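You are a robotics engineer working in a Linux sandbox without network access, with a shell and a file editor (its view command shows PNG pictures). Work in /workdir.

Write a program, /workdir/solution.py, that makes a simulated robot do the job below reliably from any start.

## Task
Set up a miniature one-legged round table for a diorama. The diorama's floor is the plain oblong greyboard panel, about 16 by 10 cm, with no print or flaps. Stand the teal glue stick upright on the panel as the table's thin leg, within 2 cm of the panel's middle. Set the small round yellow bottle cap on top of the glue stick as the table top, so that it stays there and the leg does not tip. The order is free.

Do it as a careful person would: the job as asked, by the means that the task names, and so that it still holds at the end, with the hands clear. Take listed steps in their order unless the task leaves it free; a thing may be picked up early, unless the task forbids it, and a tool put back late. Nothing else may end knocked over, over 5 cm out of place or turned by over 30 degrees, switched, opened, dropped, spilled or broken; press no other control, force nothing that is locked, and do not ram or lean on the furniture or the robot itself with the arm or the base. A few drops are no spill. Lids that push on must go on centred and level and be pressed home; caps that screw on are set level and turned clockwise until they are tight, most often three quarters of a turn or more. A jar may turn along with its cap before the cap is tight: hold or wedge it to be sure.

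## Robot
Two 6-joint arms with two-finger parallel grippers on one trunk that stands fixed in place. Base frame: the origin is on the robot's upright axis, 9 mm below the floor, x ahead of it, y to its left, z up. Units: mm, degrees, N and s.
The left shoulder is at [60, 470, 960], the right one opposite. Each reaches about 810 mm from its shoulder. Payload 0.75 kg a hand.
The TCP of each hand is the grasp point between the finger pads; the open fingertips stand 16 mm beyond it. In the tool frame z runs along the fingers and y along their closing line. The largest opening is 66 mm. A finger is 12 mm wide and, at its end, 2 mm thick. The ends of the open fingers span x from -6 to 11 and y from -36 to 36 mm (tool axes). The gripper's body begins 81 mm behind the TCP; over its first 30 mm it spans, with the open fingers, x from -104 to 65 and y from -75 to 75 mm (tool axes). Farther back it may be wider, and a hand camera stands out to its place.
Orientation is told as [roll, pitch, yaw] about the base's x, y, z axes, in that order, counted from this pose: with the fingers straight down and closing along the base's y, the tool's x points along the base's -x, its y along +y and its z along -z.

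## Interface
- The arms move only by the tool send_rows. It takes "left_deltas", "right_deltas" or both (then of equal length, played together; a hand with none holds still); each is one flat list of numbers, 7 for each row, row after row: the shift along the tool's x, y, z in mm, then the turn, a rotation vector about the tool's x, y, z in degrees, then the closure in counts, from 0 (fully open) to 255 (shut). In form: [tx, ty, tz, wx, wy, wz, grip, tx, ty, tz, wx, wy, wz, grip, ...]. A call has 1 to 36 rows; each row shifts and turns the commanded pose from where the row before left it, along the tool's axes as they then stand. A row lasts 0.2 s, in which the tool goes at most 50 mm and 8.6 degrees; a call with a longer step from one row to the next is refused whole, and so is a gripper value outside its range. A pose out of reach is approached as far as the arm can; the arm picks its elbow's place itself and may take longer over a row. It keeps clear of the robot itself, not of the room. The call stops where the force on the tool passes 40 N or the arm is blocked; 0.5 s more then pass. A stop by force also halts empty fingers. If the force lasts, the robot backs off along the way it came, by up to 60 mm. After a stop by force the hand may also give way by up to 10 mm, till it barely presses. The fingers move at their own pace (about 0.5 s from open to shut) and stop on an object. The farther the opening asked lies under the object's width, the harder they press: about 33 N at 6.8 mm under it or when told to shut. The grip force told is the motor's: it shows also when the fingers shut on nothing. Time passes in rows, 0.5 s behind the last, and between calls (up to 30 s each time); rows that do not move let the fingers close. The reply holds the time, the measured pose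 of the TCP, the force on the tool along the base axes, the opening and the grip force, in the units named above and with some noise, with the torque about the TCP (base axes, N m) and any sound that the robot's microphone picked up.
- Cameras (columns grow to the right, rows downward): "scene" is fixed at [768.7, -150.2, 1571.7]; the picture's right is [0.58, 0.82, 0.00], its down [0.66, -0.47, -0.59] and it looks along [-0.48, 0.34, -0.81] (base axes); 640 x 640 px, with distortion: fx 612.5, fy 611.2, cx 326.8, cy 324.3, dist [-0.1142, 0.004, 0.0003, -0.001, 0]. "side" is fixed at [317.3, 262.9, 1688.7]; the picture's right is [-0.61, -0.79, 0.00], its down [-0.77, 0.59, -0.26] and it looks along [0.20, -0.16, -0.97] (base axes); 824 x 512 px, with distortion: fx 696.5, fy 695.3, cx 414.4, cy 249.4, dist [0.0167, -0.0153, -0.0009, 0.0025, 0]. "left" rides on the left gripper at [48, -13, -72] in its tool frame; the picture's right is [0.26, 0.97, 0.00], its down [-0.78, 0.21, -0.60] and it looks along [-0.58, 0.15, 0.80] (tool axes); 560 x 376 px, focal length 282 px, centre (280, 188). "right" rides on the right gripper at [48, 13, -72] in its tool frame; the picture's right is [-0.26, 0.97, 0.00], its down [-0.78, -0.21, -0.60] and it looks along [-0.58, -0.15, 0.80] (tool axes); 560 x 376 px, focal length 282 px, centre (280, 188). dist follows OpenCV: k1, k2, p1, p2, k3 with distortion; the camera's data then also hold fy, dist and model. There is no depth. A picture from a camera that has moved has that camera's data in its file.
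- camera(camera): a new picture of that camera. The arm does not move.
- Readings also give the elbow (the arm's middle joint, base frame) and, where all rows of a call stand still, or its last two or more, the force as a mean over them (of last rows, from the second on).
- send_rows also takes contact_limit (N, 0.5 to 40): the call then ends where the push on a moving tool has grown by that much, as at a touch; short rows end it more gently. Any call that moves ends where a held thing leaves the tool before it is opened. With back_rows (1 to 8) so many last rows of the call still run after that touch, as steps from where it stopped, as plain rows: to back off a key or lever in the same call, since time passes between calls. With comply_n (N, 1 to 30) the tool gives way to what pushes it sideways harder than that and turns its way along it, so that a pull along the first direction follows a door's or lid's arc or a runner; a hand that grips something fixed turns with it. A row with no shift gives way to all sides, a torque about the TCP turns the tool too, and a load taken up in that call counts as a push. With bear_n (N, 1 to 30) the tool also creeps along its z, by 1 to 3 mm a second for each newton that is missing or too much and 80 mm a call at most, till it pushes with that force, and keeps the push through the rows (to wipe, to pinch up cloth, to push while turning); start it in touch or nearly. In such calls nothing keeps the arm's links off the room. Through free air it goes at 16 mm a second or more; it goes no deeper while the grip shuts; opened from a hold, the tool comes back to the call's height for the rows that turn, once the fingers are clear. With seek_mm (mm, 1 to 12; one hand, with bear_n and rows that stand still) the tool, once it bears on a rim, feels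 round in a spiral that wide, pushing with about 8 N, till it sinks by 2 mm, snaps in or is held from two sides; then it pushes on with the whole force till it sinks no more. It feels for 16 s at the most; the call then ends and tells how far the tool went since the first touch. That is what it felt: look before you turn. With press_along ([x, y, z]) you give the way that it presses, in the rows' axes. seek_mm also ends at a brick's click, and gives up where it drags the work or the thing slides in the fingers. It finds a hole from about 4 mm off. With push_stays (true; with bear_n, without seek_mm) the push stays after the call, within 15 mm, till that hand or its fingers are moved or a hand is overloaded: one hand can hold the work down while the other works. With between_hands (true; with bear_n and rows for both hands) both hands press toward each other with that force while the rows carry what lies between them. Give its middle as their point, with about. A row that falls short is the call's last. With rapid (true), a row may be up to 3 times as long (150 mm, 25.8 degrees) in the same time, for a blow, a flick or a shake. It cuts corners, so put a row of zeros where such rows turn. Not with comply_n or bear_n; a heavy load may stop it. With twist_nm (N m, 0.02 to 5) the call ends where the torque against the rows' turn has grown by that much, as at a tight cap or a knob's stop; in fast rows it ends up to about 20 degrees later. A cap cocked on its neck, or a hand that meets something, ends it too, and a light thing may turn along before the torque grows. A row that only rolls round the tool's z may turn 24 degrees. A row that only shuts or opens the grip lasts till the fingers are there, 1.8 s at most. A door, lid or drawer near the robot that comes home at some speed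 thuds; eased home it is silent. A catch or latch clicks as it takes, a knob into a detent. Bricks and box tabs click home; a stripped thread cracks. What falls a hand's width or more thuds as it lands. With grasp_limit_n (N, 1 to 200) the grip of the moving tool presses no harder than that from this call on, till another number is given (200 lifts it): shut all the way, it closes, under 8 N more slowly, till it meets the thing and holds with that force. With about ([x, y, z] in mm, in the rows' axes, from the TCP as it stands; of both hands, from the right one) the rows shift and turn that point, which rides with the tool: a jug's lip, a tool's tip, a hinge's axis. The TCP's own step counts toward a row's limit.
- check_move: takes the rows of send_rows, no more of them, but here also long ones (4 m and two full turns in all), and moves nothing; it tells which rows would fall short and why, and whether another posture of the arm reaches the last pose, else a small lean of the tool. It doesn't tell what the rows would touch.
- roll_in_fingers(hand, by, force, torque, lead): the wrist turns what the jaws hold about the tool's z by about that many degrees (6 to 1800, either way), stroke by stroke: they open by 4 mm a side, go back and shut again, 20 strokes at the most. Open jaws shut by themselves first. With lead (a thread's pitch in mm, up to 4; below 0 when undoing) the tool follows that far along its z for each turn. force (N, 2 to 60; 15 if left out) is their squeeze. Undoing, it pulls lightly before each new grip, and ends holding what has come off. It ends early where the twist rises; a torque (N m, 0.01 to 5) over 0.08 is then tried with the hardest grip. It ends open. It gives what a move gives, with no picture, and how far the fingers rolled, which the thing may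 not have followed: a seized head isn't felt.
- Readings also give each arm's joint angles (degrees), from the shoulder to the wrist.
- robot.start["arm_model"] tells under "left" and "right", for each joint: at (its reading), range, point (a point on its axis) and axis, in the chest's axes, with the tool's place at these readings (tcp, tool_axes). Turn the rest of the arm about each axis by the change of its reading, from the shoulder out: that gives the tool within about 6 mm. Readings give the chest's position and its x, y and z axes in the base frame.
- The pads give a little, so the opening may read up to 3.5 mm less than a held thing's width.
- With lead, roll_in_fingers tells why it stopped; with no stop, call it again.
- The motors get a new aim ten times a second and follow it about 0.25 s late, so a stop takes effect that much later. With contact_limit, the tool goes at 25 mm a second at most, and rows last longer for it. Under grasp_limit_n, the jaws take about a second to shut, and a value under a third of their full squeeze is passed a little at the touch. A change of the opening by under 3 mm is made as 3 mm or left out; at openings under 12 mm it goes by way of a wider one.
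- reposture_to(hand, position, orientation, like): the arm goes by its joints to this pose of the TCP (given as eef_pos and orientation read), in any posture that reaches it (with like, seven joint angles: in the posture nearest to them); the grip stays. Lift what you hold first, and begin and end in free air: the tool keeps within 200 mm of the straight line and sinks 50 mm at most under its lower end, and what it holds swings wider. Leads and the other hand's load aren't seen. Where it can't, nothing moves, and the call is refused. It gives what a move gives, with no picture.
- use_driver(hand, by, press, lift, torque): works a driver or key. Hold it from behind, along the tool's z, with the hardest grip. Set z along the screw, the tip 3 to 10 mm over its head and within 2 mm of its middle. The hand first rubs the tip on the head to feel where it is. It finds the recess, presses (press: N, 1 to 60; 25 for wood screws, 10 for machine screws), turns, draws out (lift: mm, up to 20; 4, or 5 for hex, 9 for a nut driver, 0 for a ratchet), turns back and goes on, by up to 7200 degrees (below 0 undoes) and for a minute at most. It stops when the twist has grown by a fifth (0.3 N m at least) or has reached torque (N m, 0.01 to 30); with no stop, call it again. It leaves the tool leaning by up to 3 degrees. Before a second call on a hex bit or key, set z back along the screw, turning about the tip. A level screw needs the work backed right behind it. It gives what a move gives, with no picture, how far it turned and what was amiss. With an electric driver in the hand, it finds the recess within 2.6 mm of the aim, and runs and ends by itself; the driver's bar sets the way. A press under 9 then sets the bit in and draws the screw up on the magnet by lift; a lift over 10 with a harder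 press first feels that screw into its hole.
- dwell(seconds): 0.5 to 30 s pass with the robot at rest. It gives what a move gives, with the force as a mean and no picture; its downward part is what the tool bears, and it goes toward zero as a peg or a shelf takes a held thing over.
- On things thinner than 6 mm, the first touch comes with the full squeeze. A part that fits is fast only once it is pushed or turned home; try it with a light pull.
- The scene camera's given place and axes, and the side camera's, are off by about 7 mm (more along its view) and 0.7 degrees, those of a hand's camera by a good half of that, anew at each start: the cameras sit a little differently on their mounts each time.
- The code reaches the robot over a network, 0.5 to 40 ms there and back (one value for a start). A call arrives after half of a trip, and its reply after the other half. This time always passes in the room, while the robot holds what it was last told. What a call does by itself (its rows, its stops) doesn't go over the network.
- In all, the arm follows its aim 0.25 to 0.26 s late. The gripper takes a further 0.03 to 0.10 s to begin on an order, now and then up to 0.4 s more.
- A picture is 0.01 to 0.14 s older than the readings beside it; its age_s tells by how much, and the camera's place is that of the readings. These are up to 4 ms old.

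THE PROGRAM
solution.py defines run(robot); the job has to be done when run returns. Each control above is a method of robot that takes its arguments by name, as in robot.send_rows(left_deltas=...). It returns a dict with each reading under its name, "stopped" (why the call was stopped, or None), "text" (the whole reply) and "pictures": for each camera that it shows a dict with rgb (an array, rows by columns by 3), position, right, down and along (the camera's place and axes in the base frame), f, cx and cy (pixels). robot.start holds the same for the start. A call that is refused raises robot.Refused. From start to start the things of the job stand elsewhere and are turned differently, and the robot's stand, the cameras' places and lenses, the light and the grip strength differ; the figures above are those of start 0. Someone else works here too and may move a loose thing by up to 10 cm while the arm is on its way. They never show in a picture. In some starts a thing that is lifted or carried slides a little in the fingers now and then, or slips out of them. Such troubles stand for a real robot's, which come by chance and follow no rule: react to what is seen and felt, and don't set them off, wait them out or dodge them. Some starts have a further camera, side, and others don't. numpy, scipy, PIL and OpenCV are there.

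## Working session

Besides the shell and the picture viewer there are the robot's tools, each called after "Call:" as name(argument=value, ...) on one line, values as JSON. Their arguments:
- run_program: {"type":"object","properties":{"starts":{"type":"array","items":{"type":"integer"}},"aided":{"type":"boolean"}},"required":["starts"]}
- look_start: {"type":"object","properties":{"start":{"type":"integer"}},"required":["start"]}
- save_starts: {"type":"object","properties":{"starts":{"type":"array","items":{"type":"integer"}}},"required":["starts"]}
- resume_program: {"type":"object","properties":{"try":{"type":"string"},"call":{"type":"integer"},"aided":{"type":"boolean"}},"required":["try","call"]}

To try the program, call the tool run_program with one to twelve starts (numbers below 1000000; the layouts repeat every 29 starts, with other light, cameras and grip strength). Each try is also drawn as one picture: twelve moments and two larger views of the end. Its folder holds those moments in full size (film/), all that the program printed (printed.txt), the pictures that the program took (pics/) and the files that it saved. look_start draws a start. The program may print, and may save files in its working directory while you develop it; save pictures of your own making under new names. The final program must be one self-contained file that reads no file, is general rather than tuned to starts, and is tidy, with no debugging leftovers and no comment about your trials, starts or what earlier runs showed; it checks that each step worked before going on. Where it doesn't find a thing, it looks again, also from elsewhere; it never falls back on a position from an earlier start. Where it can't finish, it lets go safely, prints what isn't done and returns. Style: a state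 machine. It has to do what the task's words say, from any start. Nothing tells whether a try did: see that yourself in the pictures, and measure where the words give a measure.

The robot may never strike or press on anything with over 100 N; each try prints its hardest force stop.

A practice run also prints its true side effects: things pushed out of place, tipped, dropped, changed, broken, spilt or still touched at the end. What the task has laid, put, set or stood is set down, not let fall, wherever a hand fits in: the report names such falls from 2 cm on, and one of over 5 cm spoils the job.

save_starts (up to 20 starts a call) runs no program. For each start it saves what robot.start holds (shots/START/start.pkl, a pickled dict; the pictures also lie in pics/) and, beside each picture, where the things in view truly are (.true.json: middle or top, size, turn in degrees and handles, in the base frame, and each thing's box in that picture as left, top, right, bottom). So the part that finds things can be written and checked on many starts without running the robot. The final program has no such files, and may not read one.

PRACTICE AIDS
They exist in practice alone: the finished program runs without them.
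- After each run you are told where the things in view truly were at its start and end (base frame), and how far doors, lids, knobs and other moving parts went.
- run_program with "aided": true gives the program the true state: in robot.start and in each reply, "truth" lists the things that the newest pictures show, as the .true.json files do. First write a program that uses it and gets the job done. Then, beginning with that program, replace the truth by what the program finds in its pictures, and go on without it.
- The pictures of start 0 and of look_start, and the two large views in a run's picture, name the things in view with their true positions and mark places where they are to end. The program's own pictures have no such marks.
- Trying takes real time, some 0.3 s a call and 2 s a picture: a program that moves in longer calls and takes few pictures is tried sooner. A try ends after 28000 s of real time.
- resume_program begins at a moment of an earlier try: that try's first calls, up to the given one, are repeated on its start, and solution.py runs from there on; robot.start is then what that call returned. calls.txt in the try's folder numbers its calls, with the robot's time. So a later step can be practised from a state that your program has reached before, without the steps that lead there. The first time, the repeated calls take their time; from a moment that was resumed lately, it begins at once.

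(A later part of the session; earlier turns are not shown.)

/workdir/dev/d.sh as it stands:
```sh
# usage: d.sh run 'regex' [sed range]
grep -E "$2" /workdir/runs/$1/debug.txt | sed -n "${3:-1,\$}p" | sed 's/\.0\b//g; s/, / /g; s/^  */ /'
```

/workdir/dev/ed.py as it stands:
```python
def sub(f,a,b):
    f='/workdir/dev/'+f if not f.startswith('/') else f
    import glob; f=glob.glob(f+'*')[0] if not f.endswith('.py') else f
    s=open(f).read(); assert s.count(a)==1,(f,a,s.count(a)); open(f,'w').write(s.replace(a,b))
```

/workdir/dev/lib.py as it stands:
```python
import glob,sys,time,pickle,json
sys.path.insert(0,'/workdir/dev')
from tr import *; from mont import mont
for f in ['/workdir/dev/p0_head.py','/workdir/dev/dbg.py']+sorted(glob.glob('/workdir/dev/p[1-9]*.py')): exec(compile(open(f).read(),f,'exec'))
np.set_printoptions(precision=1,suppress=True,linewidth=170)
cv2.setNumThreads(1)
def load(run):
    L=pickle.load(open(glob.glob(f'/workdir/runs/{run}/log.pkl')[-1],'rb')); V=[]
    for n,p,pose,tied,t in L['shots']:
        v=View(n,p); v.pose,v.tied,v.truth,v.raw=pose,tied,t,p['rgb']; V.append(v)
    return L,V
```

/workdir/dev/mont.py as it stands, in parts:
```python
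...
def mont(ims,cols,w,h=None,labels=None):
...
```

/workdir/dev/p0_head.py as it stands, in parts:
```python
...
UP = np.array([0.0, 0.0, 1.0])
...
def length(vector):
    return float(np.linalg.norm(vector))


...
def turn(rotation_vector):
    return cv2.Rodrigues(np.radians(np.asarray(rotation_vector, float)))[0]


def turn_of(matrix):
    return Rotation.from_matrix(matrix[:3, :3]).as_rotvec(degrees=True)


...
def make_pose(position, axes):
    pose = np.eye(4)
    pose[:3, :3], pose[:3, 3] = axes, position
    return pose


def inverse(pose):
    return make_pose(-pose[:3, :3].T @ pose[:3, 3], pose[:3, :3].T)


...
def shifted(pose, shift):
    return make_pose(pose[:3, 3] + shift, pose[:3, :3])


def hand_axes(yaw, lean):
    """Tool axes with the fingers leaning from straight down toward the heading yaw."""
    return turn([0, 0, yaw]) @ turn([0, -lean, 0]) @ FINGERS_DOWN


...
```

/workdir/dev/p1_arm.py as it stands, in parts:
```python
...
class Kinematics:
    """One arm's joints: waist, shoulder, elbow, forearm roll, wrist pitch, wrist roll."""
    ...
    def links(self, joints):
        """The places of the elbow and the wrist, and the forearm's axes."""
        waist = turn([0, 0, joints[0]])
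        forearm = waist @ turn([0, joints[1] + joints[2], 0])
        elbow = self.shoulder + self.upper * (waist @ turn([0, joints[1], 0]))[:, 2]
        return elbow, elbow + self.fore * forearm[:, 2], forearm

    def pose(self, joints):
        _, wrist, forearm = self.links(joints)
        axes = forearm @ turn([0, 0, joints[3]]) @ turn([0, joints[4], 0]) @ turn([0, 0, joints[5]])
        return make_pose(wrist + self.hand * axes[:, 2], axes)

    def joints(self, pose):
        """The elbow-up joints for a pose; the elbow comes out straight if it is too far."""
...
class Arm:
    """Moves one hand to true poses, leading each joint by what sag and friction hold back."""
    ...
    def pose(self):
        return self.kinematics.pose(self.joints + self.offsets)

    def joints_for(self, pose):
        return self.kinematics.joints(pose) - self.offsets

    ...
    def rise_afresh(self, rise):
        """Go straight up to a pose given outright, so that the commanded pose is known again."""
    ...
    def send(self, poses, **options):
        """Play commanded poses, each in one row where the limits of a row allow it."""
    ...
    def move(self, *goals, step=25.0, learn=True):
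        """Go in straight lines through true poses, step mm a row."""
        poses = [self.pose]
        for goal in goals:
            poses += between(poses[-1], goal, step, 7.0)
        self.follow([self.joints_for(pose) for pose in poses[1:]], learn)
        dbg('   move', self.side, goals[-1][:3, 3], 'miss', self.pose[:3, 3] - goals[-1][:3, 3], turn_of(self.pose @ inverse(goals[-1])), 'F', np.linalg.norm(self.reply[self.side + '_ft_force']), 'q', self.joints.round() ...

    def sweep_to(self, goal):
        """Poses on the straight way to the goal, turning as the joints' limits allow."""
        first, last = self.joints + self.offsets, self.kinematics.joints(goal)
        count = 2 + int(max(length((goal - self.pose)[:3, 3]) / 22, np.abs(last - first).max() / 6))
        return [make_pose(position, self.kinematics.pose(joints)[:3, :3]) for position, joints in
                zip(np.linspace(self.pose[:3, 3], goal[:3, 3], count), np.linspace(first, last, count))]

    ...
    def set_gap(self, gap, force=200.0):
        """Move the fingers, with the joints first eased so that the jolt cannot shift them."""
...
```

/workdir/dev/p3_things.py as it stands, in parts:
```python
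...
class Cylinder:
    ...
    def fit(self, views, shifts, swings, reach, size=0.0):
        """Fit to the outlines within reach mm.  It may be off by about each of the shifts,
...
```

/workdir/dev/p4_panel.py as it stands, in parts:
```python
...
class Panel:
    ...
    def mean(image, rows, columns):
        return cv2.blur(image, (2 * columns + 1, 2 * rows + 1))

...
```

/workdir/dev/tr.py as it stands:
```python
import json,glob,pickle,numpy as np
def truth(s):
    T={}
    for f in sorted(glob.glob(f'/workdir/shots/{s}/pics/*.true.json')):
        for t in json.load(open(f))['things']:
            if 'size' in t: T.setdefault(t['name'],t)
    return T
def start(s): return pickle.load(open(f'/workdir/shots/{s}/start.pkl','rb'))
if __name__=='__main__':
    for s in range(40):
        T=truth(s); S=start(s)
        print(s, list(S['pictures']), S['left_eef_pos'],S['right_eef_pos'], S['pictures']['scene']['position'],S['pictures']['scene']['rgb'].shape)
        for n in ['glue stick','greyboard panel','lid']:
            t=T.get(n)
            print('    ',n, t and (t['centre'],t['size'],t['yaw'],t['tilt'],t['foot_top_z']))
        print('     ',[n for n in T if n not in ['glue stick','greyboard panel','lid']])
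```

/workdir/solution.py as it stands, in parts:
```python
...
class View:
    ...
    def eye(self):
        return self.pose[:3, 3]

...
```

View /workdir/v/a.png

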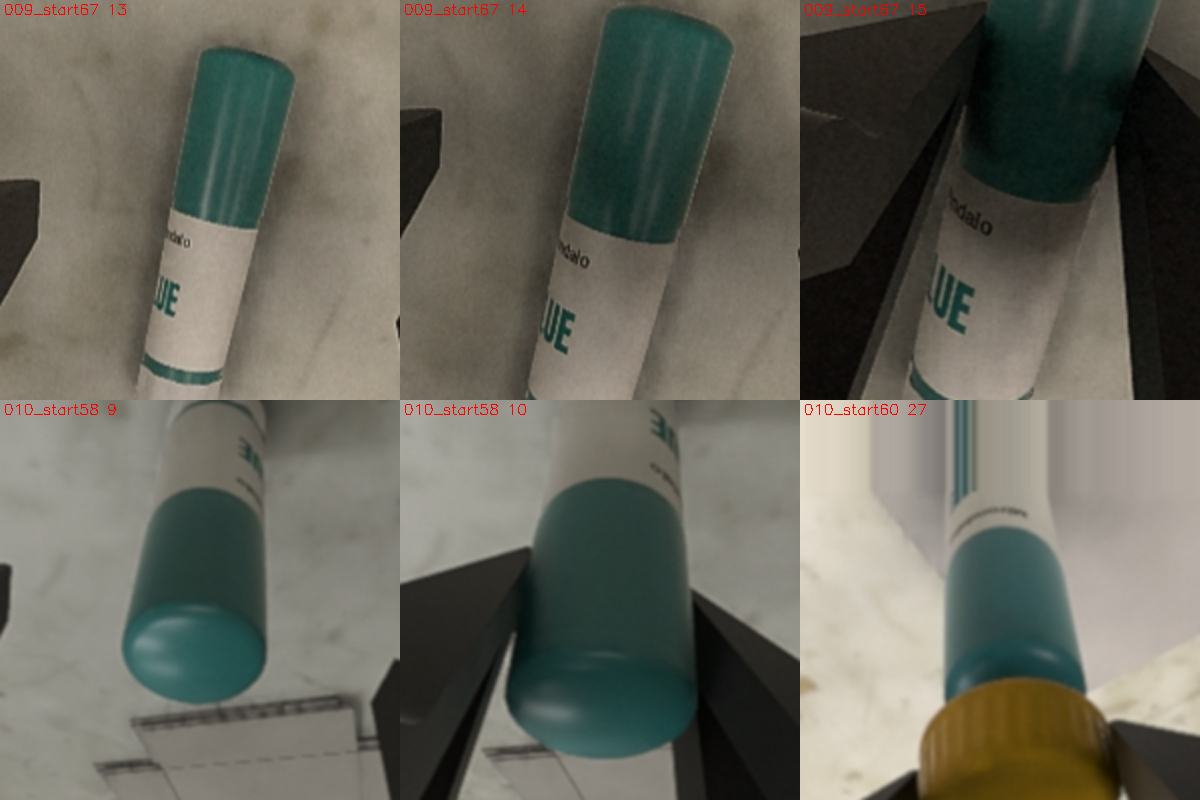

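```bash
cd /workdir/dev && export OMP_NUM_THREADS=1
cat > lag2.py <<'E'
import pickle,sys,glob,numpy as np
from lib import *
np.set_printoptions(precision=2,suppress=True,linewidth=170,floatmode='fixed',sign=' ')
S=start(0); K=Kinematics(S['arm_model']['left'],S['chest position'])
R=[]
for f in sorted(sum((glob.glob(f'/workdir/runs/{p}/log.pkl') for p in sys.argv[1:]),[])):
    for side,q,run,lead,miss,learn in pickle.load(open(f,'rb'))['lags']:
        if not learn or not np.any(run[:3]): continue
        q0=q.copy(); q0[0]=0; e,w,_=K.links(q0); t=K.pose(q0); h=w+70*t[:3,2]
        R.append((f.split('/')[3][4:]+side[0],q,run,lead,miss,[(e-K.shoulder)[0]/300,(w-e)[0]/300,(h-w)[0]/70]))
print(len(R))
for j in range(6):
  for d in (-1,1):
    r=[x for x in R if x[2][j]*d>0.8]; y=np.array([x[3][j] for x in r]); X=np.array([[1]+x[5] for x in r]); names=sorted({x[0] for x in r})
    c=np.linalg.lstsq(X,y,rcond=None)[0]; res=y-X@c
    G=np.array([[x[0]==n for n in names] for x in r],float); res2=y-np.c_[X,G]@np.linalg.lstsq(np.c_[X,G],y,rcond=None)[0]
    print(j,d,len(r),'mean %.2f sd %.2f'%(y.mean(),y.std()),'fit',c,'sd %.2f'%res.std(),'per-start sd %.2f'%(res2.std()*np.sqrt(len(r)/max(len(r)-len(names)-3,1))),'now miss rms %.2f'%np.sqrt(np.mean([x[4][j]**2 for x in r])))
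E
python lag2.py '009*' '010*'; for r in 58 59 60 61; do sh d.sh 010_start$r '^  stick' 1 | sed 's/.*true tilt//'; done
```

```text
198
0 -1 52 mean -0.24 sd 0.28 fit [-0.70  0.15  0.41  0.13] sd 0.27 per-start sd 0.24 now miss rms 0.30
0 1 61 mean 0.11 sd 0.20 fit [ 0.37 -0.03 -0.24 -0.10] sd 0.20 per-start sd 0.17 now miss rms 0.23
1 -1 72 mean -1.96 sd 0.78 fit [ 0.36 -1.63 -2.03 -0.12] sd 0.20 per-start sd 0.20 now miss rms 1.08
1 1 90 mean -0.31 sd 0.25 fit [ 0.25 -0.54 -0.17 -0.30] sd 0.21 per-start sd 0.21 now miss rms 0.29
2 -1 64 mean -0.71 sd 0.43 fit [-0.94  0.43 -0.05  0.07] sd 0.42 per-start sd 0.42 now miss rms 0.53
2 1 107 mean 0.12 sd 0.33 fit [-1.33  0.11  1.46  0.02] sd 0.33 per-start sd 0.31 now miss rms 0.42
3 -1 60 mean -0.13 sd 0.36 fit [ 0.37 -0.06 -0.57  0.24] sd 0.36 per-start sd 0.34 now miss rms 0.43
3 1 54 mean 0.20 sd 0.27 fit [ 2.20 -0.05 -2.19  0.40] sd 0.24 per-start sd 0.23 now miss rms 0.29
4 -1 115 mean -0.32 sd 0.27 fit [ 0.77 -0.10 -1.06 -0.12] sd 0.27 per-start sd 0.25 now miss rms 0.36
4 1 62 mean 0.20 sd 0.33 fit [ 1.27 -0.10 -1.01 -0.27] sd 0.33 per-start sd 0.34 now miss rms 0.43
5 -1 57 mean -0.30 sd 0.40 fit [-1.95  0.26  1.73 -0.25] sd 0.38 per-start sd 0.34 now miss rms 0.50
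5 1 68 mean 0.10 sd 0.34 fit [-1.45 -0.09  1.73 -0.15] sd 0.33 per-start sd 0.33 now miss rms 0.44
 0 [27 26 95] 
 0 [26 25 94] 
 0 [26 25 95] 
 0 [24 24 92] 
```

```bash
cd /workdir/dev && export OMP_NUM_THREADS=1 && cat >> lag2.py <<'E'
print()
for j in range(6):
  for lo,hi in ((0.4,1.5),(1.5,4),(4,12),(12,400)):
    o=[]
    for d in (-1,1):
      r=[x for x in R if lo<x[2][j]*d<hi]; y=np.array([x[3][j]+(j==1)*(1.7 if d<0 else .4)*(x[5][0]+x[5][1]) for x in r])
      o.append('n%3d med %5.2f mad %.2f'%(len(r),np.median(y),1.48*np.median(abs(y-np.median(y)))) if len(r) else '-')
    print(j,(lo,hi),' | '.join(o))
E
python lag2.py '009*' '010*' | tail -24
```

```text
0 (0.4, 1.5) n 11 med -0.19 mad 0.06 | n 20 med  0.13 mad 0.09
0 (1.5, 4) n  2 med -0.24 mad 0.10 | n 14 med  0.14 mad 0.21
0 (4, 12) n  8 med -0.31 mad 0.07 | n 16 med  0.10 mad 0.10
0 (12, 400) n 38 med -0.14 mad 0.17 | n 23 med  0.17 mad 0.13
1 (0.4, 1.5) n  4 med  0.04 mad 0.25 | n 35 med  0.29 mad 0.19
1 (1.5, 4) n 18 med  0.17 mad 0.17 | n 20 med  0.32 mad 0.19
1 (4, 12) n 10 med  0.03 mad 0.33 | n 18 med  0.26 mad 0.20
1 (12, 400) n 40 med  0.04 mad 0.16 | n 38 med  0.37 mad 0.22
2 (0.4, 1.5) n 17 med -0.63 mad 0.35 | n 37 med -0.00 mad 0.30
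2 (1.5, 4) n 12 med -0.65 mad 0.31 | n 22 med  0.22 mad 0.32
2 (4, 12) n 10 med -0.59 mad 0.26 | n 12 med  0.18 mad 0.29
2 (12, 400) n 30 med -0.82 mad 0.35 | n 43 med  0.08 mad 0.28
3 (0.4, 1.5) n 18 med -0.17 mad 0.24 | n 20 med  0.21 mad 0.32
3 (1.5, 4) n 19 med  0.02 mad 0.36 | n 14 med  0.17 mad 0.33
3 (4, 12) n 15 med -0.16 mad 0.20 | n 21 med  0.14 mad 0.26
3 (12, 400) n 17 med -0.28 mad 0.35 | n 11 med  0.20 mad 0.22
4 (0.4, 1.5) n 17 med -0.09 mad 0.24 | n  3 med  0.52 mad 0.05
4 (1.5, 4) n 42 med -0.35 mad 0.28 | n 17 med  0.18 mad 0.18
4 (4, 12) n 23 med -0.30 mad 0.22 | n 22 med  0.13 mad 0.54
4 (12, 400) n 37 med -0.28 mad 0.24 | n 22 med  0.23 mad 0.29
5 (0.4, 1.5) n 15 med -0.13 mad 0.36 | n 27 med  0.09 mad 0.17
5 (1.5, 4) n  9 med -0.42 mad 0.50 | n 16 med -0.08 mad 0.31
5 (4, 12) n  5 med -0.37 mad 0.52 | n  8 med  0.04 mad 0.29
5 (12, 400) n 36 med -0.25 mad 0.27 | n 34 med  0.16 mad 0.30
```

```bash
cd /workdir/dev && export OMP_NUM_THREADS=1 && head -11 lag2.py > lag3.py && cat >> lag3.py <<'E'
M=np.array([[-.2,0.06,-.7,-.15,-.3,-.3],[.13,.32,.1,.19,.2,.1]])
E=[];C=[];Ci=[]
r=[x for x in R if (np.abs(x[2])>0.5).all()]
for n,q,run,lead,miss,g in r:
    m=np.choose(run>0,M); m[1]-=(1.7 if run[1]<0 else .4)*(g[0]+g[1]); E.append(lead-m)
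E=np.array(E); print(len(E),E.std(0)); print(np.corrcoef(E.T))
rng=np.random.default_rng(0); Ep=np.array([rng.permutation(c) for c in E.T]).T
for x,e,ep in zip(r,E,Ep):
    q=x[1].copy(); q[0]=0
    for L,d in ((C,e),(Ci,ep)):
        a,b=K.pose(q),K.pose(q+d); L.append(np.r_[(b-a)[:3,3],turn_of(b@inverse(a))])
mad=lambda a:1.48*np.median(np.abs(a-np.median(a,axis=0)),axis=0)
print('cart',np.std(C,0),mad(np.array(C)),'\nif independent',np.std(Ci,0),mad(np.array(Ci)))
E
python lag3.py '009*' '010*'
```

```text
198
84 [ 0.26  0.24  0.39  0.29  0.27  0.37]
[[ 1.00  0.12 -0.20 -0.54  0.13  0.75]
 [ 0.12  1.00 -0.70 -0.08  0.41  0.07]
 [-0.20 -0.70  1.00  0.04 -0.77 -0.07]
 [-0.54 -0.08  0.04  1.00 -0.05 -0.76]
 [ 0.13  0.41 -0.77 -0.05  1.00  0.02]
 [ 0.75  0.07 -0.07 -0.76  0.02  1.00]]
cart [ 1.06  1.11  1.33  0.22  0.18  0.16] [ 0.89  1.09  1.22  0.19  0.15  0.15] 
if independent [ 1.67  2.12  3.04  0.32  0.55  0.42] [ 1.55  1.83  2.91  0.32  0.47  0.41]
```

```bash
cd /workdir && cat > dev/probe_noise.py <<'E'
def run(robot):
    arm = Arm(robot, 'right'); arm.rise_afresh(60)
    home = make_pose([470, -120, 1010], hand_axes(30, 0))
    out = {}
    series = {'zero': (10, [[0, 0, 0]]), 'z.2': (40, [[0, 0, -.2]]), 'z.5': (30, [[0, 0, -.5]]), 'z1': (25, [[0, 0, -1]]), 'z3': (20, [[0, 0, -3]]),
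              'z.3x10': (20, [[0, 0, -.3]] * 10), 'z1x3+00': (20, [[0, 0, -1]] * 3 + [[0, 0, 0]] * 2),
              'y.3': (40, [[-.2, .22, 0]]), 'x.3': (40, [[-.22, -.2, 0]]), 'updown': (15, [[0, 0, 3], [0, 0, -3]]), 'z.1x30': (12, [[0, 0, -.1]] * 30)}
    for name, (n, rows) in series.items():
        arm.move(shifted(home, UP * 25), home, step=10); log = [arm.read_pose]
        for i in range(n):
            arm.send([shifted(arm.commanded, s) for s in np.cumsum(rows, axis=0)]); log.append(arm.read_pose)
        out[name] = np.array(log)
    pickle.dump(out, open('noise.pkl', 'wb'))
E
cat dev/p0_head.py dev/dbg.py dev/p1_arm.py dev/probe_noise.py > solution.py
```

```text
(no output)
```

Call:
run_program(starts=[58], aided=true)

```text
start 58: the program crashed; ended at 1 s after 1 calls; force stops 0; side effects: none; picture: runs/011_start58/film.png
truly, at the start (base frame, mm): glue stick middle [519.0, 312.0, 856.0], turned -166.0 degrees; greyboard panel middle [508.0, 151.0, 810.0], turned 129.0 degrees; lid middle [516.0, -33.0, 815.0], turned 91.0 degrees; water bottle middle [442.0, 574.0, 915.0], turned 19.0 degrees; lot stamp middle [566.0, 419.0, 846.0], turned -179.0 degrees; blank wall middle [642.0, -125.0, 809.0], turned to 0.0 degrees (shut 0.0, open 90.0); blank wall middle [666.0, 316.0, 814.0], turned to 0.0 degrees (shut 0.0, open 90.0); blank wall middle [664.0, 315.0, 812.0], turned to 0.0 degrees (shut 0.0, open 90.0); blank wall middle [664.0, 310.0, 811.0], turned to 0.0 degrees (shut 0.0, open 90.0); blank wall middle [663.0, 310.0, 809.0], turned to 0.0 degrees (shut 0.0, open 90.0); blank wall middle [713.0, -64.0, 809.0], turned to 0.0 degrees (shut 0.0, open 90.0); tape roll middle [731.0, 81.0, 881.0], turned to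 0.0 degrees (shut 0.0, open 360.0); grey card tray middle [693.0, 520.0, 826.0], turned 101.0 degrees; greyboard blank middle [708.0, -130.0, 809.0], turned 85.0 degrees; blank wall middle [717.0, 387.0, 811.0], turned to -0.0 degrees (shut 0.0, open 90.0); blank wall middle [721.0, 392.0, 814.0], turned to -0.0 degrees (shut 0.0, open 90.0)
truly, at the end (base frame, mm): glue stick middle [519.0, 312.0, 856.0], turned -166.0 degrees; greyboard panel middle [508.0, 151.0, 810.0], turned 129.0 degrees; lid middle [516.0, -33.0, 815.0], turned 91.0 degrees; water bottle middle [442.0, 574.0, 915.0], turned 19.0 degrees; lot stamp middle [566.0, 419.0, 846.0], turned -179.0 degrees; blank wall middle [642.0, -125.0, 809.0], turned to 0.0 degrees (shut 0.0, open 90.0); blank wall middle [666.0, 316.0, 814.0], turned to 0.0 degrees (shut 0.0, open 90.0); blank wall middle [664.0, 315.0, 812.0], turned to 0.0 degrees (shut 0.0, open 90.0); blank wall middle [664.0, 310.0, 811.0], turned to 0.0 degrees (shut 0.0, open 90.0); blank wall middle [663.0, 310.0, 809.0], turned to 0.0 degrees (shut 0.0, open 90.0); grey card tray middle [693.0, 520.0, 826.0], turned 101.0 degrees; blank wall middle [717.0, 387.0, 811.0], turned to -0.0 degrees (shut 0.0, open 90.0); blank wall middle [721.0, 392.0, 814.0], turned to -0.0 degrees (shut 0.0, open 90.0); blank wall middle [721.0, 390.0, 812.0], turned to -0.0 degrees (shut 0.0, open 90.0); blank wall middle [713.0, -64.0, 809.0], turned to 0.0 degrees (shut 0.0, open 90.0); greyboard blank middle [708.0, -130.0, 809.0], turned 85.0 degrees
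truly, parts that move: blank wall turns from 0 (shut) to 90 (open) degrees: 0 at the start, 0 to 0 on the way, 0 at the end; blank wall turns from 0 (shut) to 90 (open) degrees: 0 at the start, 0 to 0 on the way, 0 at the end; blank wall turns from 0 (shut) to 90 (open) degrees: 0 at the start, 0 to 0 on the way, 0 at the end; blank wall turns from 0 (shut) to 90 (open) degrees: 0 at the start, 0 to 0 on the way, 0 at the end; blank wall turns from 0 (shut) to 90 (open) degrees: 0 at the start, 0 to 0 on the way, 0 at the end; blank wall turns from 0 (shut) to 90 (open) degrees: 0 at the start, 0 to 0 on the way, 0 at the end; tape roll turns from 0 (shut) to 360 (open) degrees: 0 at the start, 0 to 0 on the way, 0 at the end; blank wall turns from 0 (shut) to 90 (open) degrees: -0 at the start, -0 to -0 on the way, -0 at the end
Traceback (most recent call last):
  File "solution.py", line 349, in run
    arm.move(shifted(home, UP * 25), home, step=10); log = [arm.read_pose]
    ~~~~~~~~^^^^^^^^^^^^^^^^^^^^^^^^^^^^^^^^^^^^^^^
  File "solution.py", line 290, in move
    self.follow([self.joints_for(pose) for pose in poses[1:]], learn)
    ~~~~~~~~~~~^^^^^^^^^^^^^^^^^^^^^^^^^^^^^^^^^^^^^^^^^^^^^^^^^^^^^^
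  File "solution.py", line 275, in follow
    raise Setback("the way is out of the %s arm's reach" % self.side)
<run_path>.Setback: the way is out of the right arm's reach
```

```bash
cd /workdir && python - <<'E'
import sys; sys.path.insert(0,'dev')
from ed import sub
sub('probe_noise.py',"    out = {}\n","    out = {}; print(arm.joints, arm.joints_for(home)); arm.move(*map(arm.kinematics.within_reach, arm.sweep_to(home)))\n")
sub('probe_noise.py',"[470, -120, 1010]","[420, -170, 980]")
E
cat dev/p0_head.py dev/dbg.py dev/p1_arm.py dev/probe_noise.py > solution.py
```

```text
(no output)
```

Call:
run_program(starts=[60], aided=true)

```text
start 60: the program ran to its end; ended at 348 s after 285 calls; force stops 0; side effects: none; picture: runs/012_start60/film.png
truly, at the start (base frame, mm): glue stick middle [473.0, 64.0, 853.0], turned -87.0 degrees; greyboard panel middle [485.0, -80.0, 807.0], turned 47.0 degrees; lid middle [554.0, -273.0, 812.0], turned 84.0 degrees; grey cord middle [550.0, -388.0, 808.0]; blank wall middle [690.0, -175.0, 806.0], turned to 0.0 degrees (shut 0.0, open 90.0)
truly, at the end (base frame, mm): glue stick middle [473.0, 64.0, 853.0], turned -87.0 degrees; greyboard panel middle [485.0, -80.0, 807.0], turned 47.0 degrees; lid middle [554.0, -273.0, 812.0], turned 84.0 degrees; grey cord middle [550.0, -388.0, 808.0]; blank wall middle [690.0, -175.0, 806.0], turned to 0.0 degrees (shut 0.0, open 90.0); blank wall middle [740.0, -253.0, 806.0], turned to 0.0 degrees (shut 0.0, open 90.0); greyboard blank middle [754.0, -189.0, 806.0], turned 78.0 degrees; blank wall middle [768.0, -124.0, 806.0], turned to 0.0 degrees (shut 0.0, open 90.0); tape dispenser middle [767.0, -367.0, 853.0], turned 0.0 degrees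; blank wall middle [819.0, -203.0, 806.0], turned to 0.0 degrees (shut 0.0, open 90.0); lot stamp middle [661.0, 168.0, 843.0], turned 174.0 degrees; tape roll middle [804.0, 18.0, 878.0], turned to 0.0 degrees (shut 0.0, open 360.0)
truly, parts that move: blank wall turns from 0 (shut) to 90 (open) degrees: 0 at the start, 0 to 0 on the way, 0 at the end; blank wall turns from 0 (shut) to 90 (open) degrees: 0 at the start, 0 to 0 on the way, 0 at the end; blank wall turns from 0 (shut) to 90 (open) degrees: 0 at the start, 0 to 0 on the way, 0 at the end; blank wall turns from 0 (shut) to 90 (open) degrees: 0 at the start, 0 to 0 on the way, 0 at the end; blank wall turns from 0 (shut) to 90 (open) degrees: 0 at the start, 0 to 0 on the way, 0 at the end; tape roll turns from 0 (shut) to 360 (open) degrees: 0 at the start, 0 to 0 on the way, 0 at the end
[3.95611244e+01 1.60558158e+01 6.31766449e+01 5.82275735e-02
 1.02406617e+02 3.95614756e+01] [39.81339967 33.8785002  62.66228666  0.         83.45921314  9.81339967]
```

```bash
cd /workdir/dev && export OMP_NUM_THREADS=1 && cat > noise.py <<'E'
from lib import *
D=pickle.load(open(f'/workdir/runs/{sys.argv[1]}/noise.pkl','rb')); ims=[]
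Rz=turn([0,0,-40])
for n,P in D.items():
    p=(P[:,:3,3]-P[0,:3,3])@Rz.T; a=np.array([turn_of(x@inverse(P[0])) for x in P])@Rz.T
    t=np.arange(len(p)); k=len(p)//3; fit=np.array([np.polyval(np.polyfit(t[k:],p[k:,i],1),t) for i in range(3)]).T
    print('%-8s'%n,'step sd',np.round(np.diff(p,axis=0)[k:].std(0),2).tolist(),np.round(np.diff(a,axis=0)[k:].std(0),2).tolist())
    im=np.full((260,400,3),255,np.uint8); q=p-np.outer(t,(fit[1]-fit[0])*(np.abs(fit[-1]-fit[0])>14))
    for y in range(-12,13,2): cv2.line(im,(0,130+10*y),(400,130+10*y),(225,)*3 if y else (0,0,0))
    for i,c in enumerate(((0,0,255),(0,160,0),(255,0,0))): cv2.polylines(im,[np.int32(np.c_[t*399/t[-1],130-10*q[:,i]])],False,c,1,cv2.LINE_AA)
    ims.append(im)
cv2.imwrite('/workdir/v/a.png',mont(ims,3,400,260,list(D)))
E
python noise.py 012_start60
```

```text
zero     step sd [0.0, 0.0, 0.03] [0.0, 0.0, 0.0]
z.2      step sd [0.23, 0.06, 0.42] [0.01, 0.04, 0.0]
z.5      step sd [0.34, 0.09, 0.54] [0.01, 0.08, 0.0]
z1       step sd [0.42, 0.08, 0.7] [0.03, 0.06, 0.0]
z3       step sd [0.57, 0.17, 0.45] [0.01, 0.05, 0.03]
z.3x10   step sd [0.35, 0.19, 0.81] [0.01, 0.06, 0.0]
z1x3+00  step sd [0.45, 0.18, 0.58] [0.05, 0.07, 0.0]
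y.3      step sd [0.06, 0.43, 0.12] [0.0, 0.02, 0.0]
x.3      step sd [0.38, 0.2, 0.55] [0.03, 0.08, 0.0]
updown   step sd [0.12, 0.28, 0.33] [0.01, 0.05, 0.0]
z.1x30   step sd [0.33, 0.16, 0.82] [0.01, 0.07, 0.0]
```

View /workdir/v/a.png

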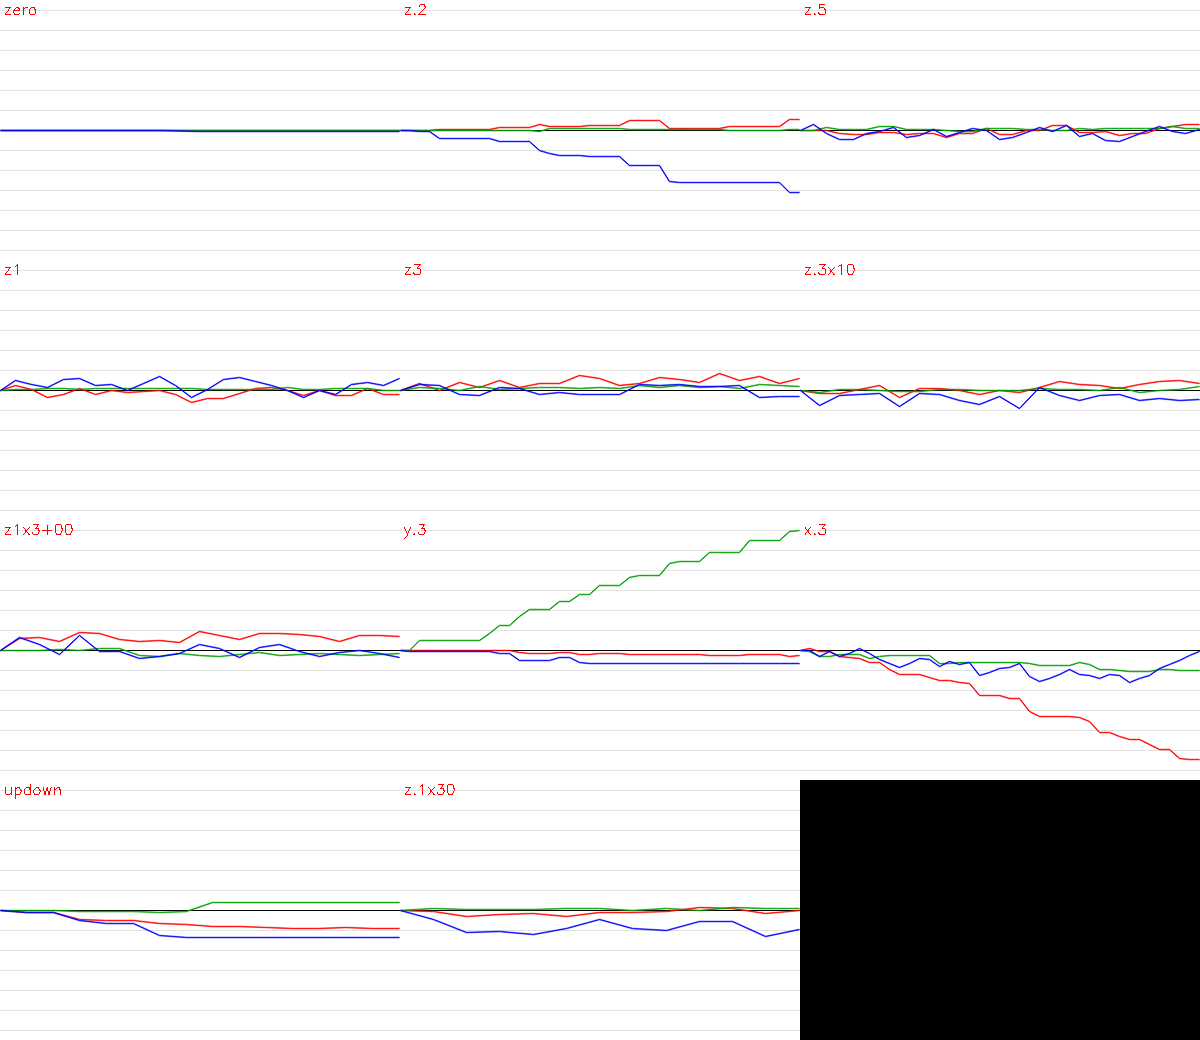

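```bash
cd /workdir && cat > dev/probe_noise.py <<'E'
def run(robot):
    arm = Arm(robot, 'right'); arm.rise_afresh(60)
    home = make_pose([420, -170, 1010], hand_axes(30, 0))
    out = {}; arm.move(*map(arm.kinematics.within_reach, arm.sweep_to(home)))
    series = {'z4.5': (20, [[0, 0, -4.5, 0]]), 'z6': (20, [[0, 0, -6, 0]]), 'z10': (14, [[0, 0, -10, 0]]), 'z3r.3': (20, [[0, 0, -3, .3]]), 'z3r.8': (20, [[0, 0, -3, .8]]), 'z3r2': (20, [[0, 0, -3, 2]]),
              'z8+1+1': (14, [[0, 0, -8, 0], [0, 0, -1, 0], [0, 0, -1, 0]]), 'z3x3': (15, [[0, 0, -3, 0]] * 3),
              'up20down': (14, [[0, 0, 20, 0]] * 2 + [[0, 0, -20, 0]] * 2), 'up20slow': (14, [[0, 0, 20, 0]] * 2 + [[0, 0, -20, 0]] + [[0, 0, -2.5, 0]] * 8),
              'up3slow': (14, [[0, 0, 3, 0]] * 12 + [[0, 0, -3, 0]] * 12), 'y10': (14, [[-6.4, 7.7, 0, 0]])}
    for name, (n, rows) in series.items():
        arm.move(shifted(home, UP * 20), home, step=10); log = [arm.read_pose]; first = arm.commanded
        for i in range(n):
            arm.send([shifted(arm.commanded, s[:3]) @ make_pose([0, 0, 0], turn([0, 0, s[3]])) for s in np.cumsum(rows, axis=0)])
            log.append(make_pose((arm.read_pose - arm.commanded + first)[:3, 3], (arm.read_pose @ inverse(arm.commanded) @ first)[:3, :3]))
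        out[name] = np.array(log)
    pickle.dump(out, open('noise.pkl', 'wb'))
E
cat dev/p0_head.py dev/dbg.py dev/p1_arm.py dev/probe_noise.py > solution.py
```

```text
(no output)
```

Call:
run_program(starts=[60], aided=true)

```text
start 60: the program ran to its end; ended at 293 s after 213 calls; force stops 0; side effects: none; picture: runs/013_start60/film.png
truly, at the start (base frame, mm): glue stick middle [473.0, 64.0, 853.0], turned -87.0 degrees; greyboard panel middle [485.0, -80.0, 807.0], turned 47.0 degrees; lid middle [554.0, -273.0, 812.0], turned 84.0 degrees; grey cord middle [550.0, -388.0, 808.0]; blank wall middle [690.0, -175.0, 806.0], turned to 0.0 degrees (shut 0.0, open 90.0)
truly, at the end (base frame, mm): glue stick middle [473.0, 64.0, 853.0], turned -87.0 degrees; greyboard panel middle [485.0, -80.0, 807.0], turned 47.0 degrees; lid middle [554.0, -273.0, 812.0], turned 84.0 degrees; blank wall middle [690.0, -175.0, 806.0], turned to 0.0 degrees (shut 0.0, open 90.0); lot stamp middle [661.0, 168.0, 843.0], turned 174.0 degrees; grey cord middle [550.0, -388.0, 808.0]
truly, parts that move: blank wall turns from 0 (shut) to 90 (open) degrees: 0 at the start, 0 to 0 on the way, 0 at the end; blank wall turns from 0 (shut) to 90 (open) degrees: 0 at the start, 0 to 0 on the way, 0 at the end; blank wall turns from 0 (shut) to 90 (open) degrees: 0 at the start, 0 to 0 on the way, 0 at the end; blank wall turns from 0 (shut) to 90 (open) degrees: 0 at the start, 0 to 0 on the way, 0 at the end; tape roll turns from 0 (shut) to 360 (open) degrees: 0 at the start, 0 to 0 on the way, 0 at the end; blank wall turns from 0 (shut) to 90 (open) degrees: 0 at the start, 0 to 0 on the way, 0 at the end
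```

```bash
cd /workdir/dev && export OMP_NUM_THREADS=1 && python noise.py 013_start60
```

```text
z4.5     step sd [0.6, 0.2, 0.8] [0.02, 0.13, 0.0]
z6       step sd [0.71, 0.16, 0.43] [0.01, 0.08, 0.03]
z10      step sd [0.42, 0.14, 0.58] [0.01, 0.05, 0.0]
z3r.3    step sd [0.54, 0.16, 1.15] [0.03, 0.13, 0.16]
z3r.8    step sd [0.33, 0.15, 1.01] [0.05, 0.14, 0.19]
z3r2     step sd [0.37, 0.18, 1.19] [0.05, 0.09, 0.1]
z8+1+1   step sd [0.48, 0.25, 0.6] [0.01, 0.05, 0.05]
z3x3     step sd [0.66, 0.13, 0.53] [0.01, 0.05, 0.0]
up20down step sd [0.6, 0.23, 1.77] [0.04, 0.18, 0.03]
up20slow step sd [0.28, 0.34, 0.82] [0.03, 0.11, 0.03]
up3slow  step sd [0.38, 0.15, 0.86] [0.01, 0.09, 0.0]
y10      step sd [0.28, 0.77, 1.45] [0.04, 0.18, 0.0]
```

View /workdir/v/a.png

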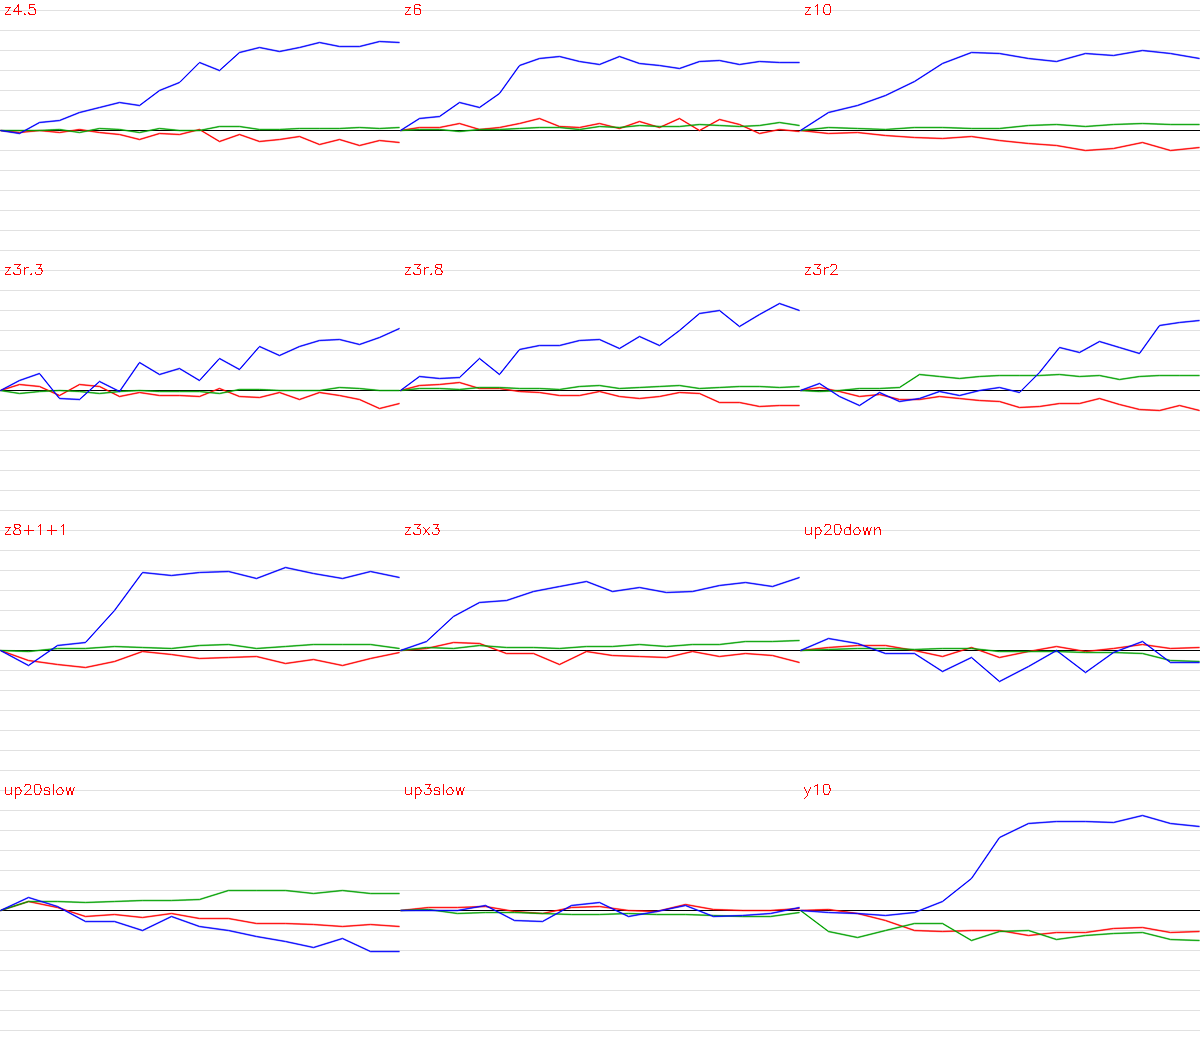

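```bash
cd /workdir && cat > dev/probe_noise.py <<'E'
def run(robot):
    arm = Arm(robot, 'right'); arm.rise_afresh(60); K = arm.kinematics
    home = make_pose([420, -170, 960], hand_axes(30, -25))
    arm.move(*map(arm.kinematics.within_reach, arm.sweep_to(shifted(home, UP * 20))))
    e = np.eye(6); up = np.array([1.5, 1.5, .55, .2, 0])[:, None]
    series = {'p.15': (12, [e[4] * .15]), 'p.6': (10, [e[4] * .6]), 'r.6': (10, [e[3] * .6]), 'p-runup': (10, -up * e[4]), 'r-runup': (10, up * e[3]), 'w.05': (14, [e[0] * .05]), 's.3': (10, [e[1] * .3]), 'e.4': (10, [e[2] * .4])}
    for shut in (0, 1):
        if shut: arm.set_gap(0, 12)
        for name, (n, rows) in series.items():
            arm.move(shifted(home, UP * 20), home, step=10); log = [arm.joints]
            for i in range(n):
                q = K.joints(arm.commanded); arm.send([K.pose(q + r) for r in rows]); log.append(arm.joints)
            d = np.diff(log, axis=0)
            print(shut, '%-8s' % name, 'rms', np.sqrt((d ** 2).mean(0)).round(2), 'own', (100 * d[:, np.abs(rows[0]).argmax()]).round().astype(int))
E
cat dev/p0_head.py dev/dbg.py dev/p1_arm.py dev/probe_noise.py > solution.py
```

```text
(no output)
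```

Call:
run_program(starts=[60], aided=true)

```text
start 60: the program ran to its end; ended at 192 s after 192 calls; force stops 0; side effects: none; picture: runs/014_start60/film.png
truly, at the start (base frame, mm): glue stick middle [473.0, 64.0, 853.0], turned -87.0 degrees; greyboard panel middle [485.0, -80.0, 807.0], turned 47.0 degrees; lid middle [554.0, -273.0, 812.0], turned 84.0 degrees; grey cord middle [550.0, -388.0, 808.0]; blank wall middle [690.0, -175.0, 806.0], turned to 0.0 degrees (shut 0.0, open 90.0)
truly, at the end (base frame, mm): glue stick middle [473.0, 64.0, 853.0], turned -87.0 degrees; greyboard panel middle [485.0, -80.0, 807.0], turned 47.0 degrees; lid middle [554.0, -273.0, 812.0], turned 84.0 degrees; grey cord middle [550.0, -388.0, 808.0]; blank wall middle [690.0, -175.0, 806.0], turned to 0.0 degrees (shut 0.0, open 90.0); blank wall middle [740.0, -253.0, 806.0], turned to 0.0 degrees (shut 0.0, open 90.0); greyboard blank middle [754.0, -189.0, 806.0], turned 78.0 degrees; blank wall middle [768.0, -124.0, 806.0], turned to 0.0 degrees (shut 0.0, open 90.0); tape dispenser middle [767.0, -367.0, 853.0], turned 0.0 degrees; blank wall middle [819.0, -203.0, 806.0], turned to 0.0 degrees (shut 0.0, open 90.0); lot stamp middle [661.0, 168.0, 843.0], turned 174.0 degrees; tape roll middle [804.0, 18.0, 878.0], turned to 0.0 degrees (shut 0.0, open 360.0)
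truly, parts that move: blank wall turns from 0 (shut) to 90 (open) degrees: 0 at the start, 0 to 0 on the way, 0 at the end; blank wall turns from 0 (shut) to 90 (open) degrees: 0 at the start, 0 to 0 on the way, 0 at the end; blank wall turns from 0 (shut) to 90 (open) degrees: 0 at the start, 0 to 0 on the way, 0 at the end; blank wall turns from 0 (shut) to 90 (open) degrees: 0 at the start, 0 to 0 on the way, 0 at the end; blank wall turns from 0 (shut) to 90 (open) degrees: 0 at the start, 0 to 0 on the way, 0 at the end; tape roll turns from 0 (shut) to 360 (open) degrees: 0 at the start, 0 to 0 on the way, 0 at the end
0 p.15     rms [0.01 0.05 0.17 0.02 0.25 0.01] own [ 0  0  0 10 83  0 -8  8 23  8  0  0]
0 p.6      rms [0.02 0.04 0.15 0.04 0.62 0.04] own [ -8  54  81  69  65   4 106  27  20  83]
0 r.6      rms [0.04 0.08 0.17 0.62 0.17 0.06] own [39 81 19 85 40 96 31 66 78 27]
0 p-runup  rms [0.02 0.06 0.12 0.07 0.23 0.05] own [-10 -13 -23   9   4  16 -38  -6  44 -26]
0 r-runup  rms [0.02 0.05 0.2  0.11 0.19 0.09] own [  7  13  -8 -24  11  -1   0   7  10 -11]
0 w.05     rms [0.08 0.06 0.12 0.04 0.09 0.05] own [ 0 -1 10  0  4  7  0 19  1  0 11  0  0 15]
0 s.3      rms [0.03 0.19 0.21 0.04 0.17 0.05] own [ 5 -5 -2 -3  0 -1  6 16 14 56]
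0 e.4      rms [0.02 0.07 0.52 0.05 0.13 0.05] own [49 44 90 44 65 16 47 36 56 40]
1 p.15     rms [0.02 0.14 0.27 0.04 0.31 0.03] own [ -2  -4   0  48  19  -2 -33  -4  87  17   0   0]
1 p.6      rms [0.01 0.17 0.26 0.12 0.6  0.08] own [-27  22  78  29  93  55  83  40  53  69]
1 r.6      rms [0.02 0.15 0.26 0.6  0.18 0.09] own [49 48 74 57 50 92 29 74 69 29]
1 p-runup  rms [0.03 0.14 0.41 0.13 0.4  0.06] own [-73  33 -25 -40  -4  69 -13 -27  35 -17]
1 r-runup  rms [0.02 0.07 0.16 0.13 0.15 0.1 ] own [ 34  10 -10   5  -9  -8  -3  -1  -5   9]
1 w.05     rms [0.08 0.05 0.1  0.04 0.1  0.09] own [ 0  9  0  9  0 -1  3  0  4  0 26  2  0 11]
1 s.3      rms [0.03 0.27 0.17 0.03 0.17 0.02] own [-22   2   7  -2   5   1  -6  12  28  75]
1 e.4      rms [0.03 0.1  0.6  0.07 0.16 0.08] own [ 81   6  67  59   5  50  72   0  25 111]
```

```bash
cd /workdir/dev && export OMP_NUM_THREADS=1 && cat > lag4.py <<'E'
from lib import *
S=start(0); K=Kinematics(S['arm_model']['left'],S['chest position'])
M=np.array([[-.2,0.06,-.7,-.15,-.3,-.3],[.13,.32,.1,.19,.2,.1]]); ims=[];lab=[]
for r,sd in (('010_start60','right'),('010_start58','left'),('009_start67','left')):
    C=[]
    for side,q,run,lead,miss,learn in pickle.load(open(f'/workdir/runs/{r}/log.pkl','rb'))['lags']:
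        if side!=sd or not learn or (np.abs(run)>0.4).sum()<5: continue
        w=length((K.links(q)[1]-K.shoulder)[:2])/300
        m=np.choose(run>0,M); m[1]-=(1.7 if run[1]<0 else .4)*w
        a,b=K.pose(q),K.pose(q+lead-m); C.append(np.r_[(b-a)[:3,3],turn_of(b@inverse(a))*5])
    C=np.array(C); t=np.arange(len(C))
    for o in (0,3):
        im=np.full((240,600,3),255,np.uint8)
        for y in range(-4,5): cv2.line(im,(0,120+25*y),(600,120+25*y),(225,)*3 if y else (0,0,0))
        for i,c in enumerate(((0,0,255),(0,160,0),(255,0,0))): cv2.polylines(im,[np.int32(np.c_[t*599/t[-1],120-25*C[:,o+i]])],False,c,1,cv2.LINE_AA)
        ims.append(im); lab.append(r+(' mm' if o==0 else ' 0.2deg'))
cv2.imwrite('/workdir/v/a.png',mont(ims,2,600,240,lab))
E
python lag4.py; sh d.sh 010_start59 'move right' | tail -12 | head -3
```

```text
 move right [366.2 -171.2 842.2] miss [-0.5 -0.8 -9.3] [-0.8 0.8 0.3] F 8.4 q [33 50 71 23 81 44]
 move right [471.8 35.1 938.7] miss [-1.1 0.1 -3.3] [-0.4 0.4 0.1] F 6.6 q [49 58 34 6 60 167]
 move right [471.8 34.8 924.6] miss [-3.2 2.4 -4.5] [-0.4 0.3 0] F 32.6 q [49 57 40 8 52 165]
```

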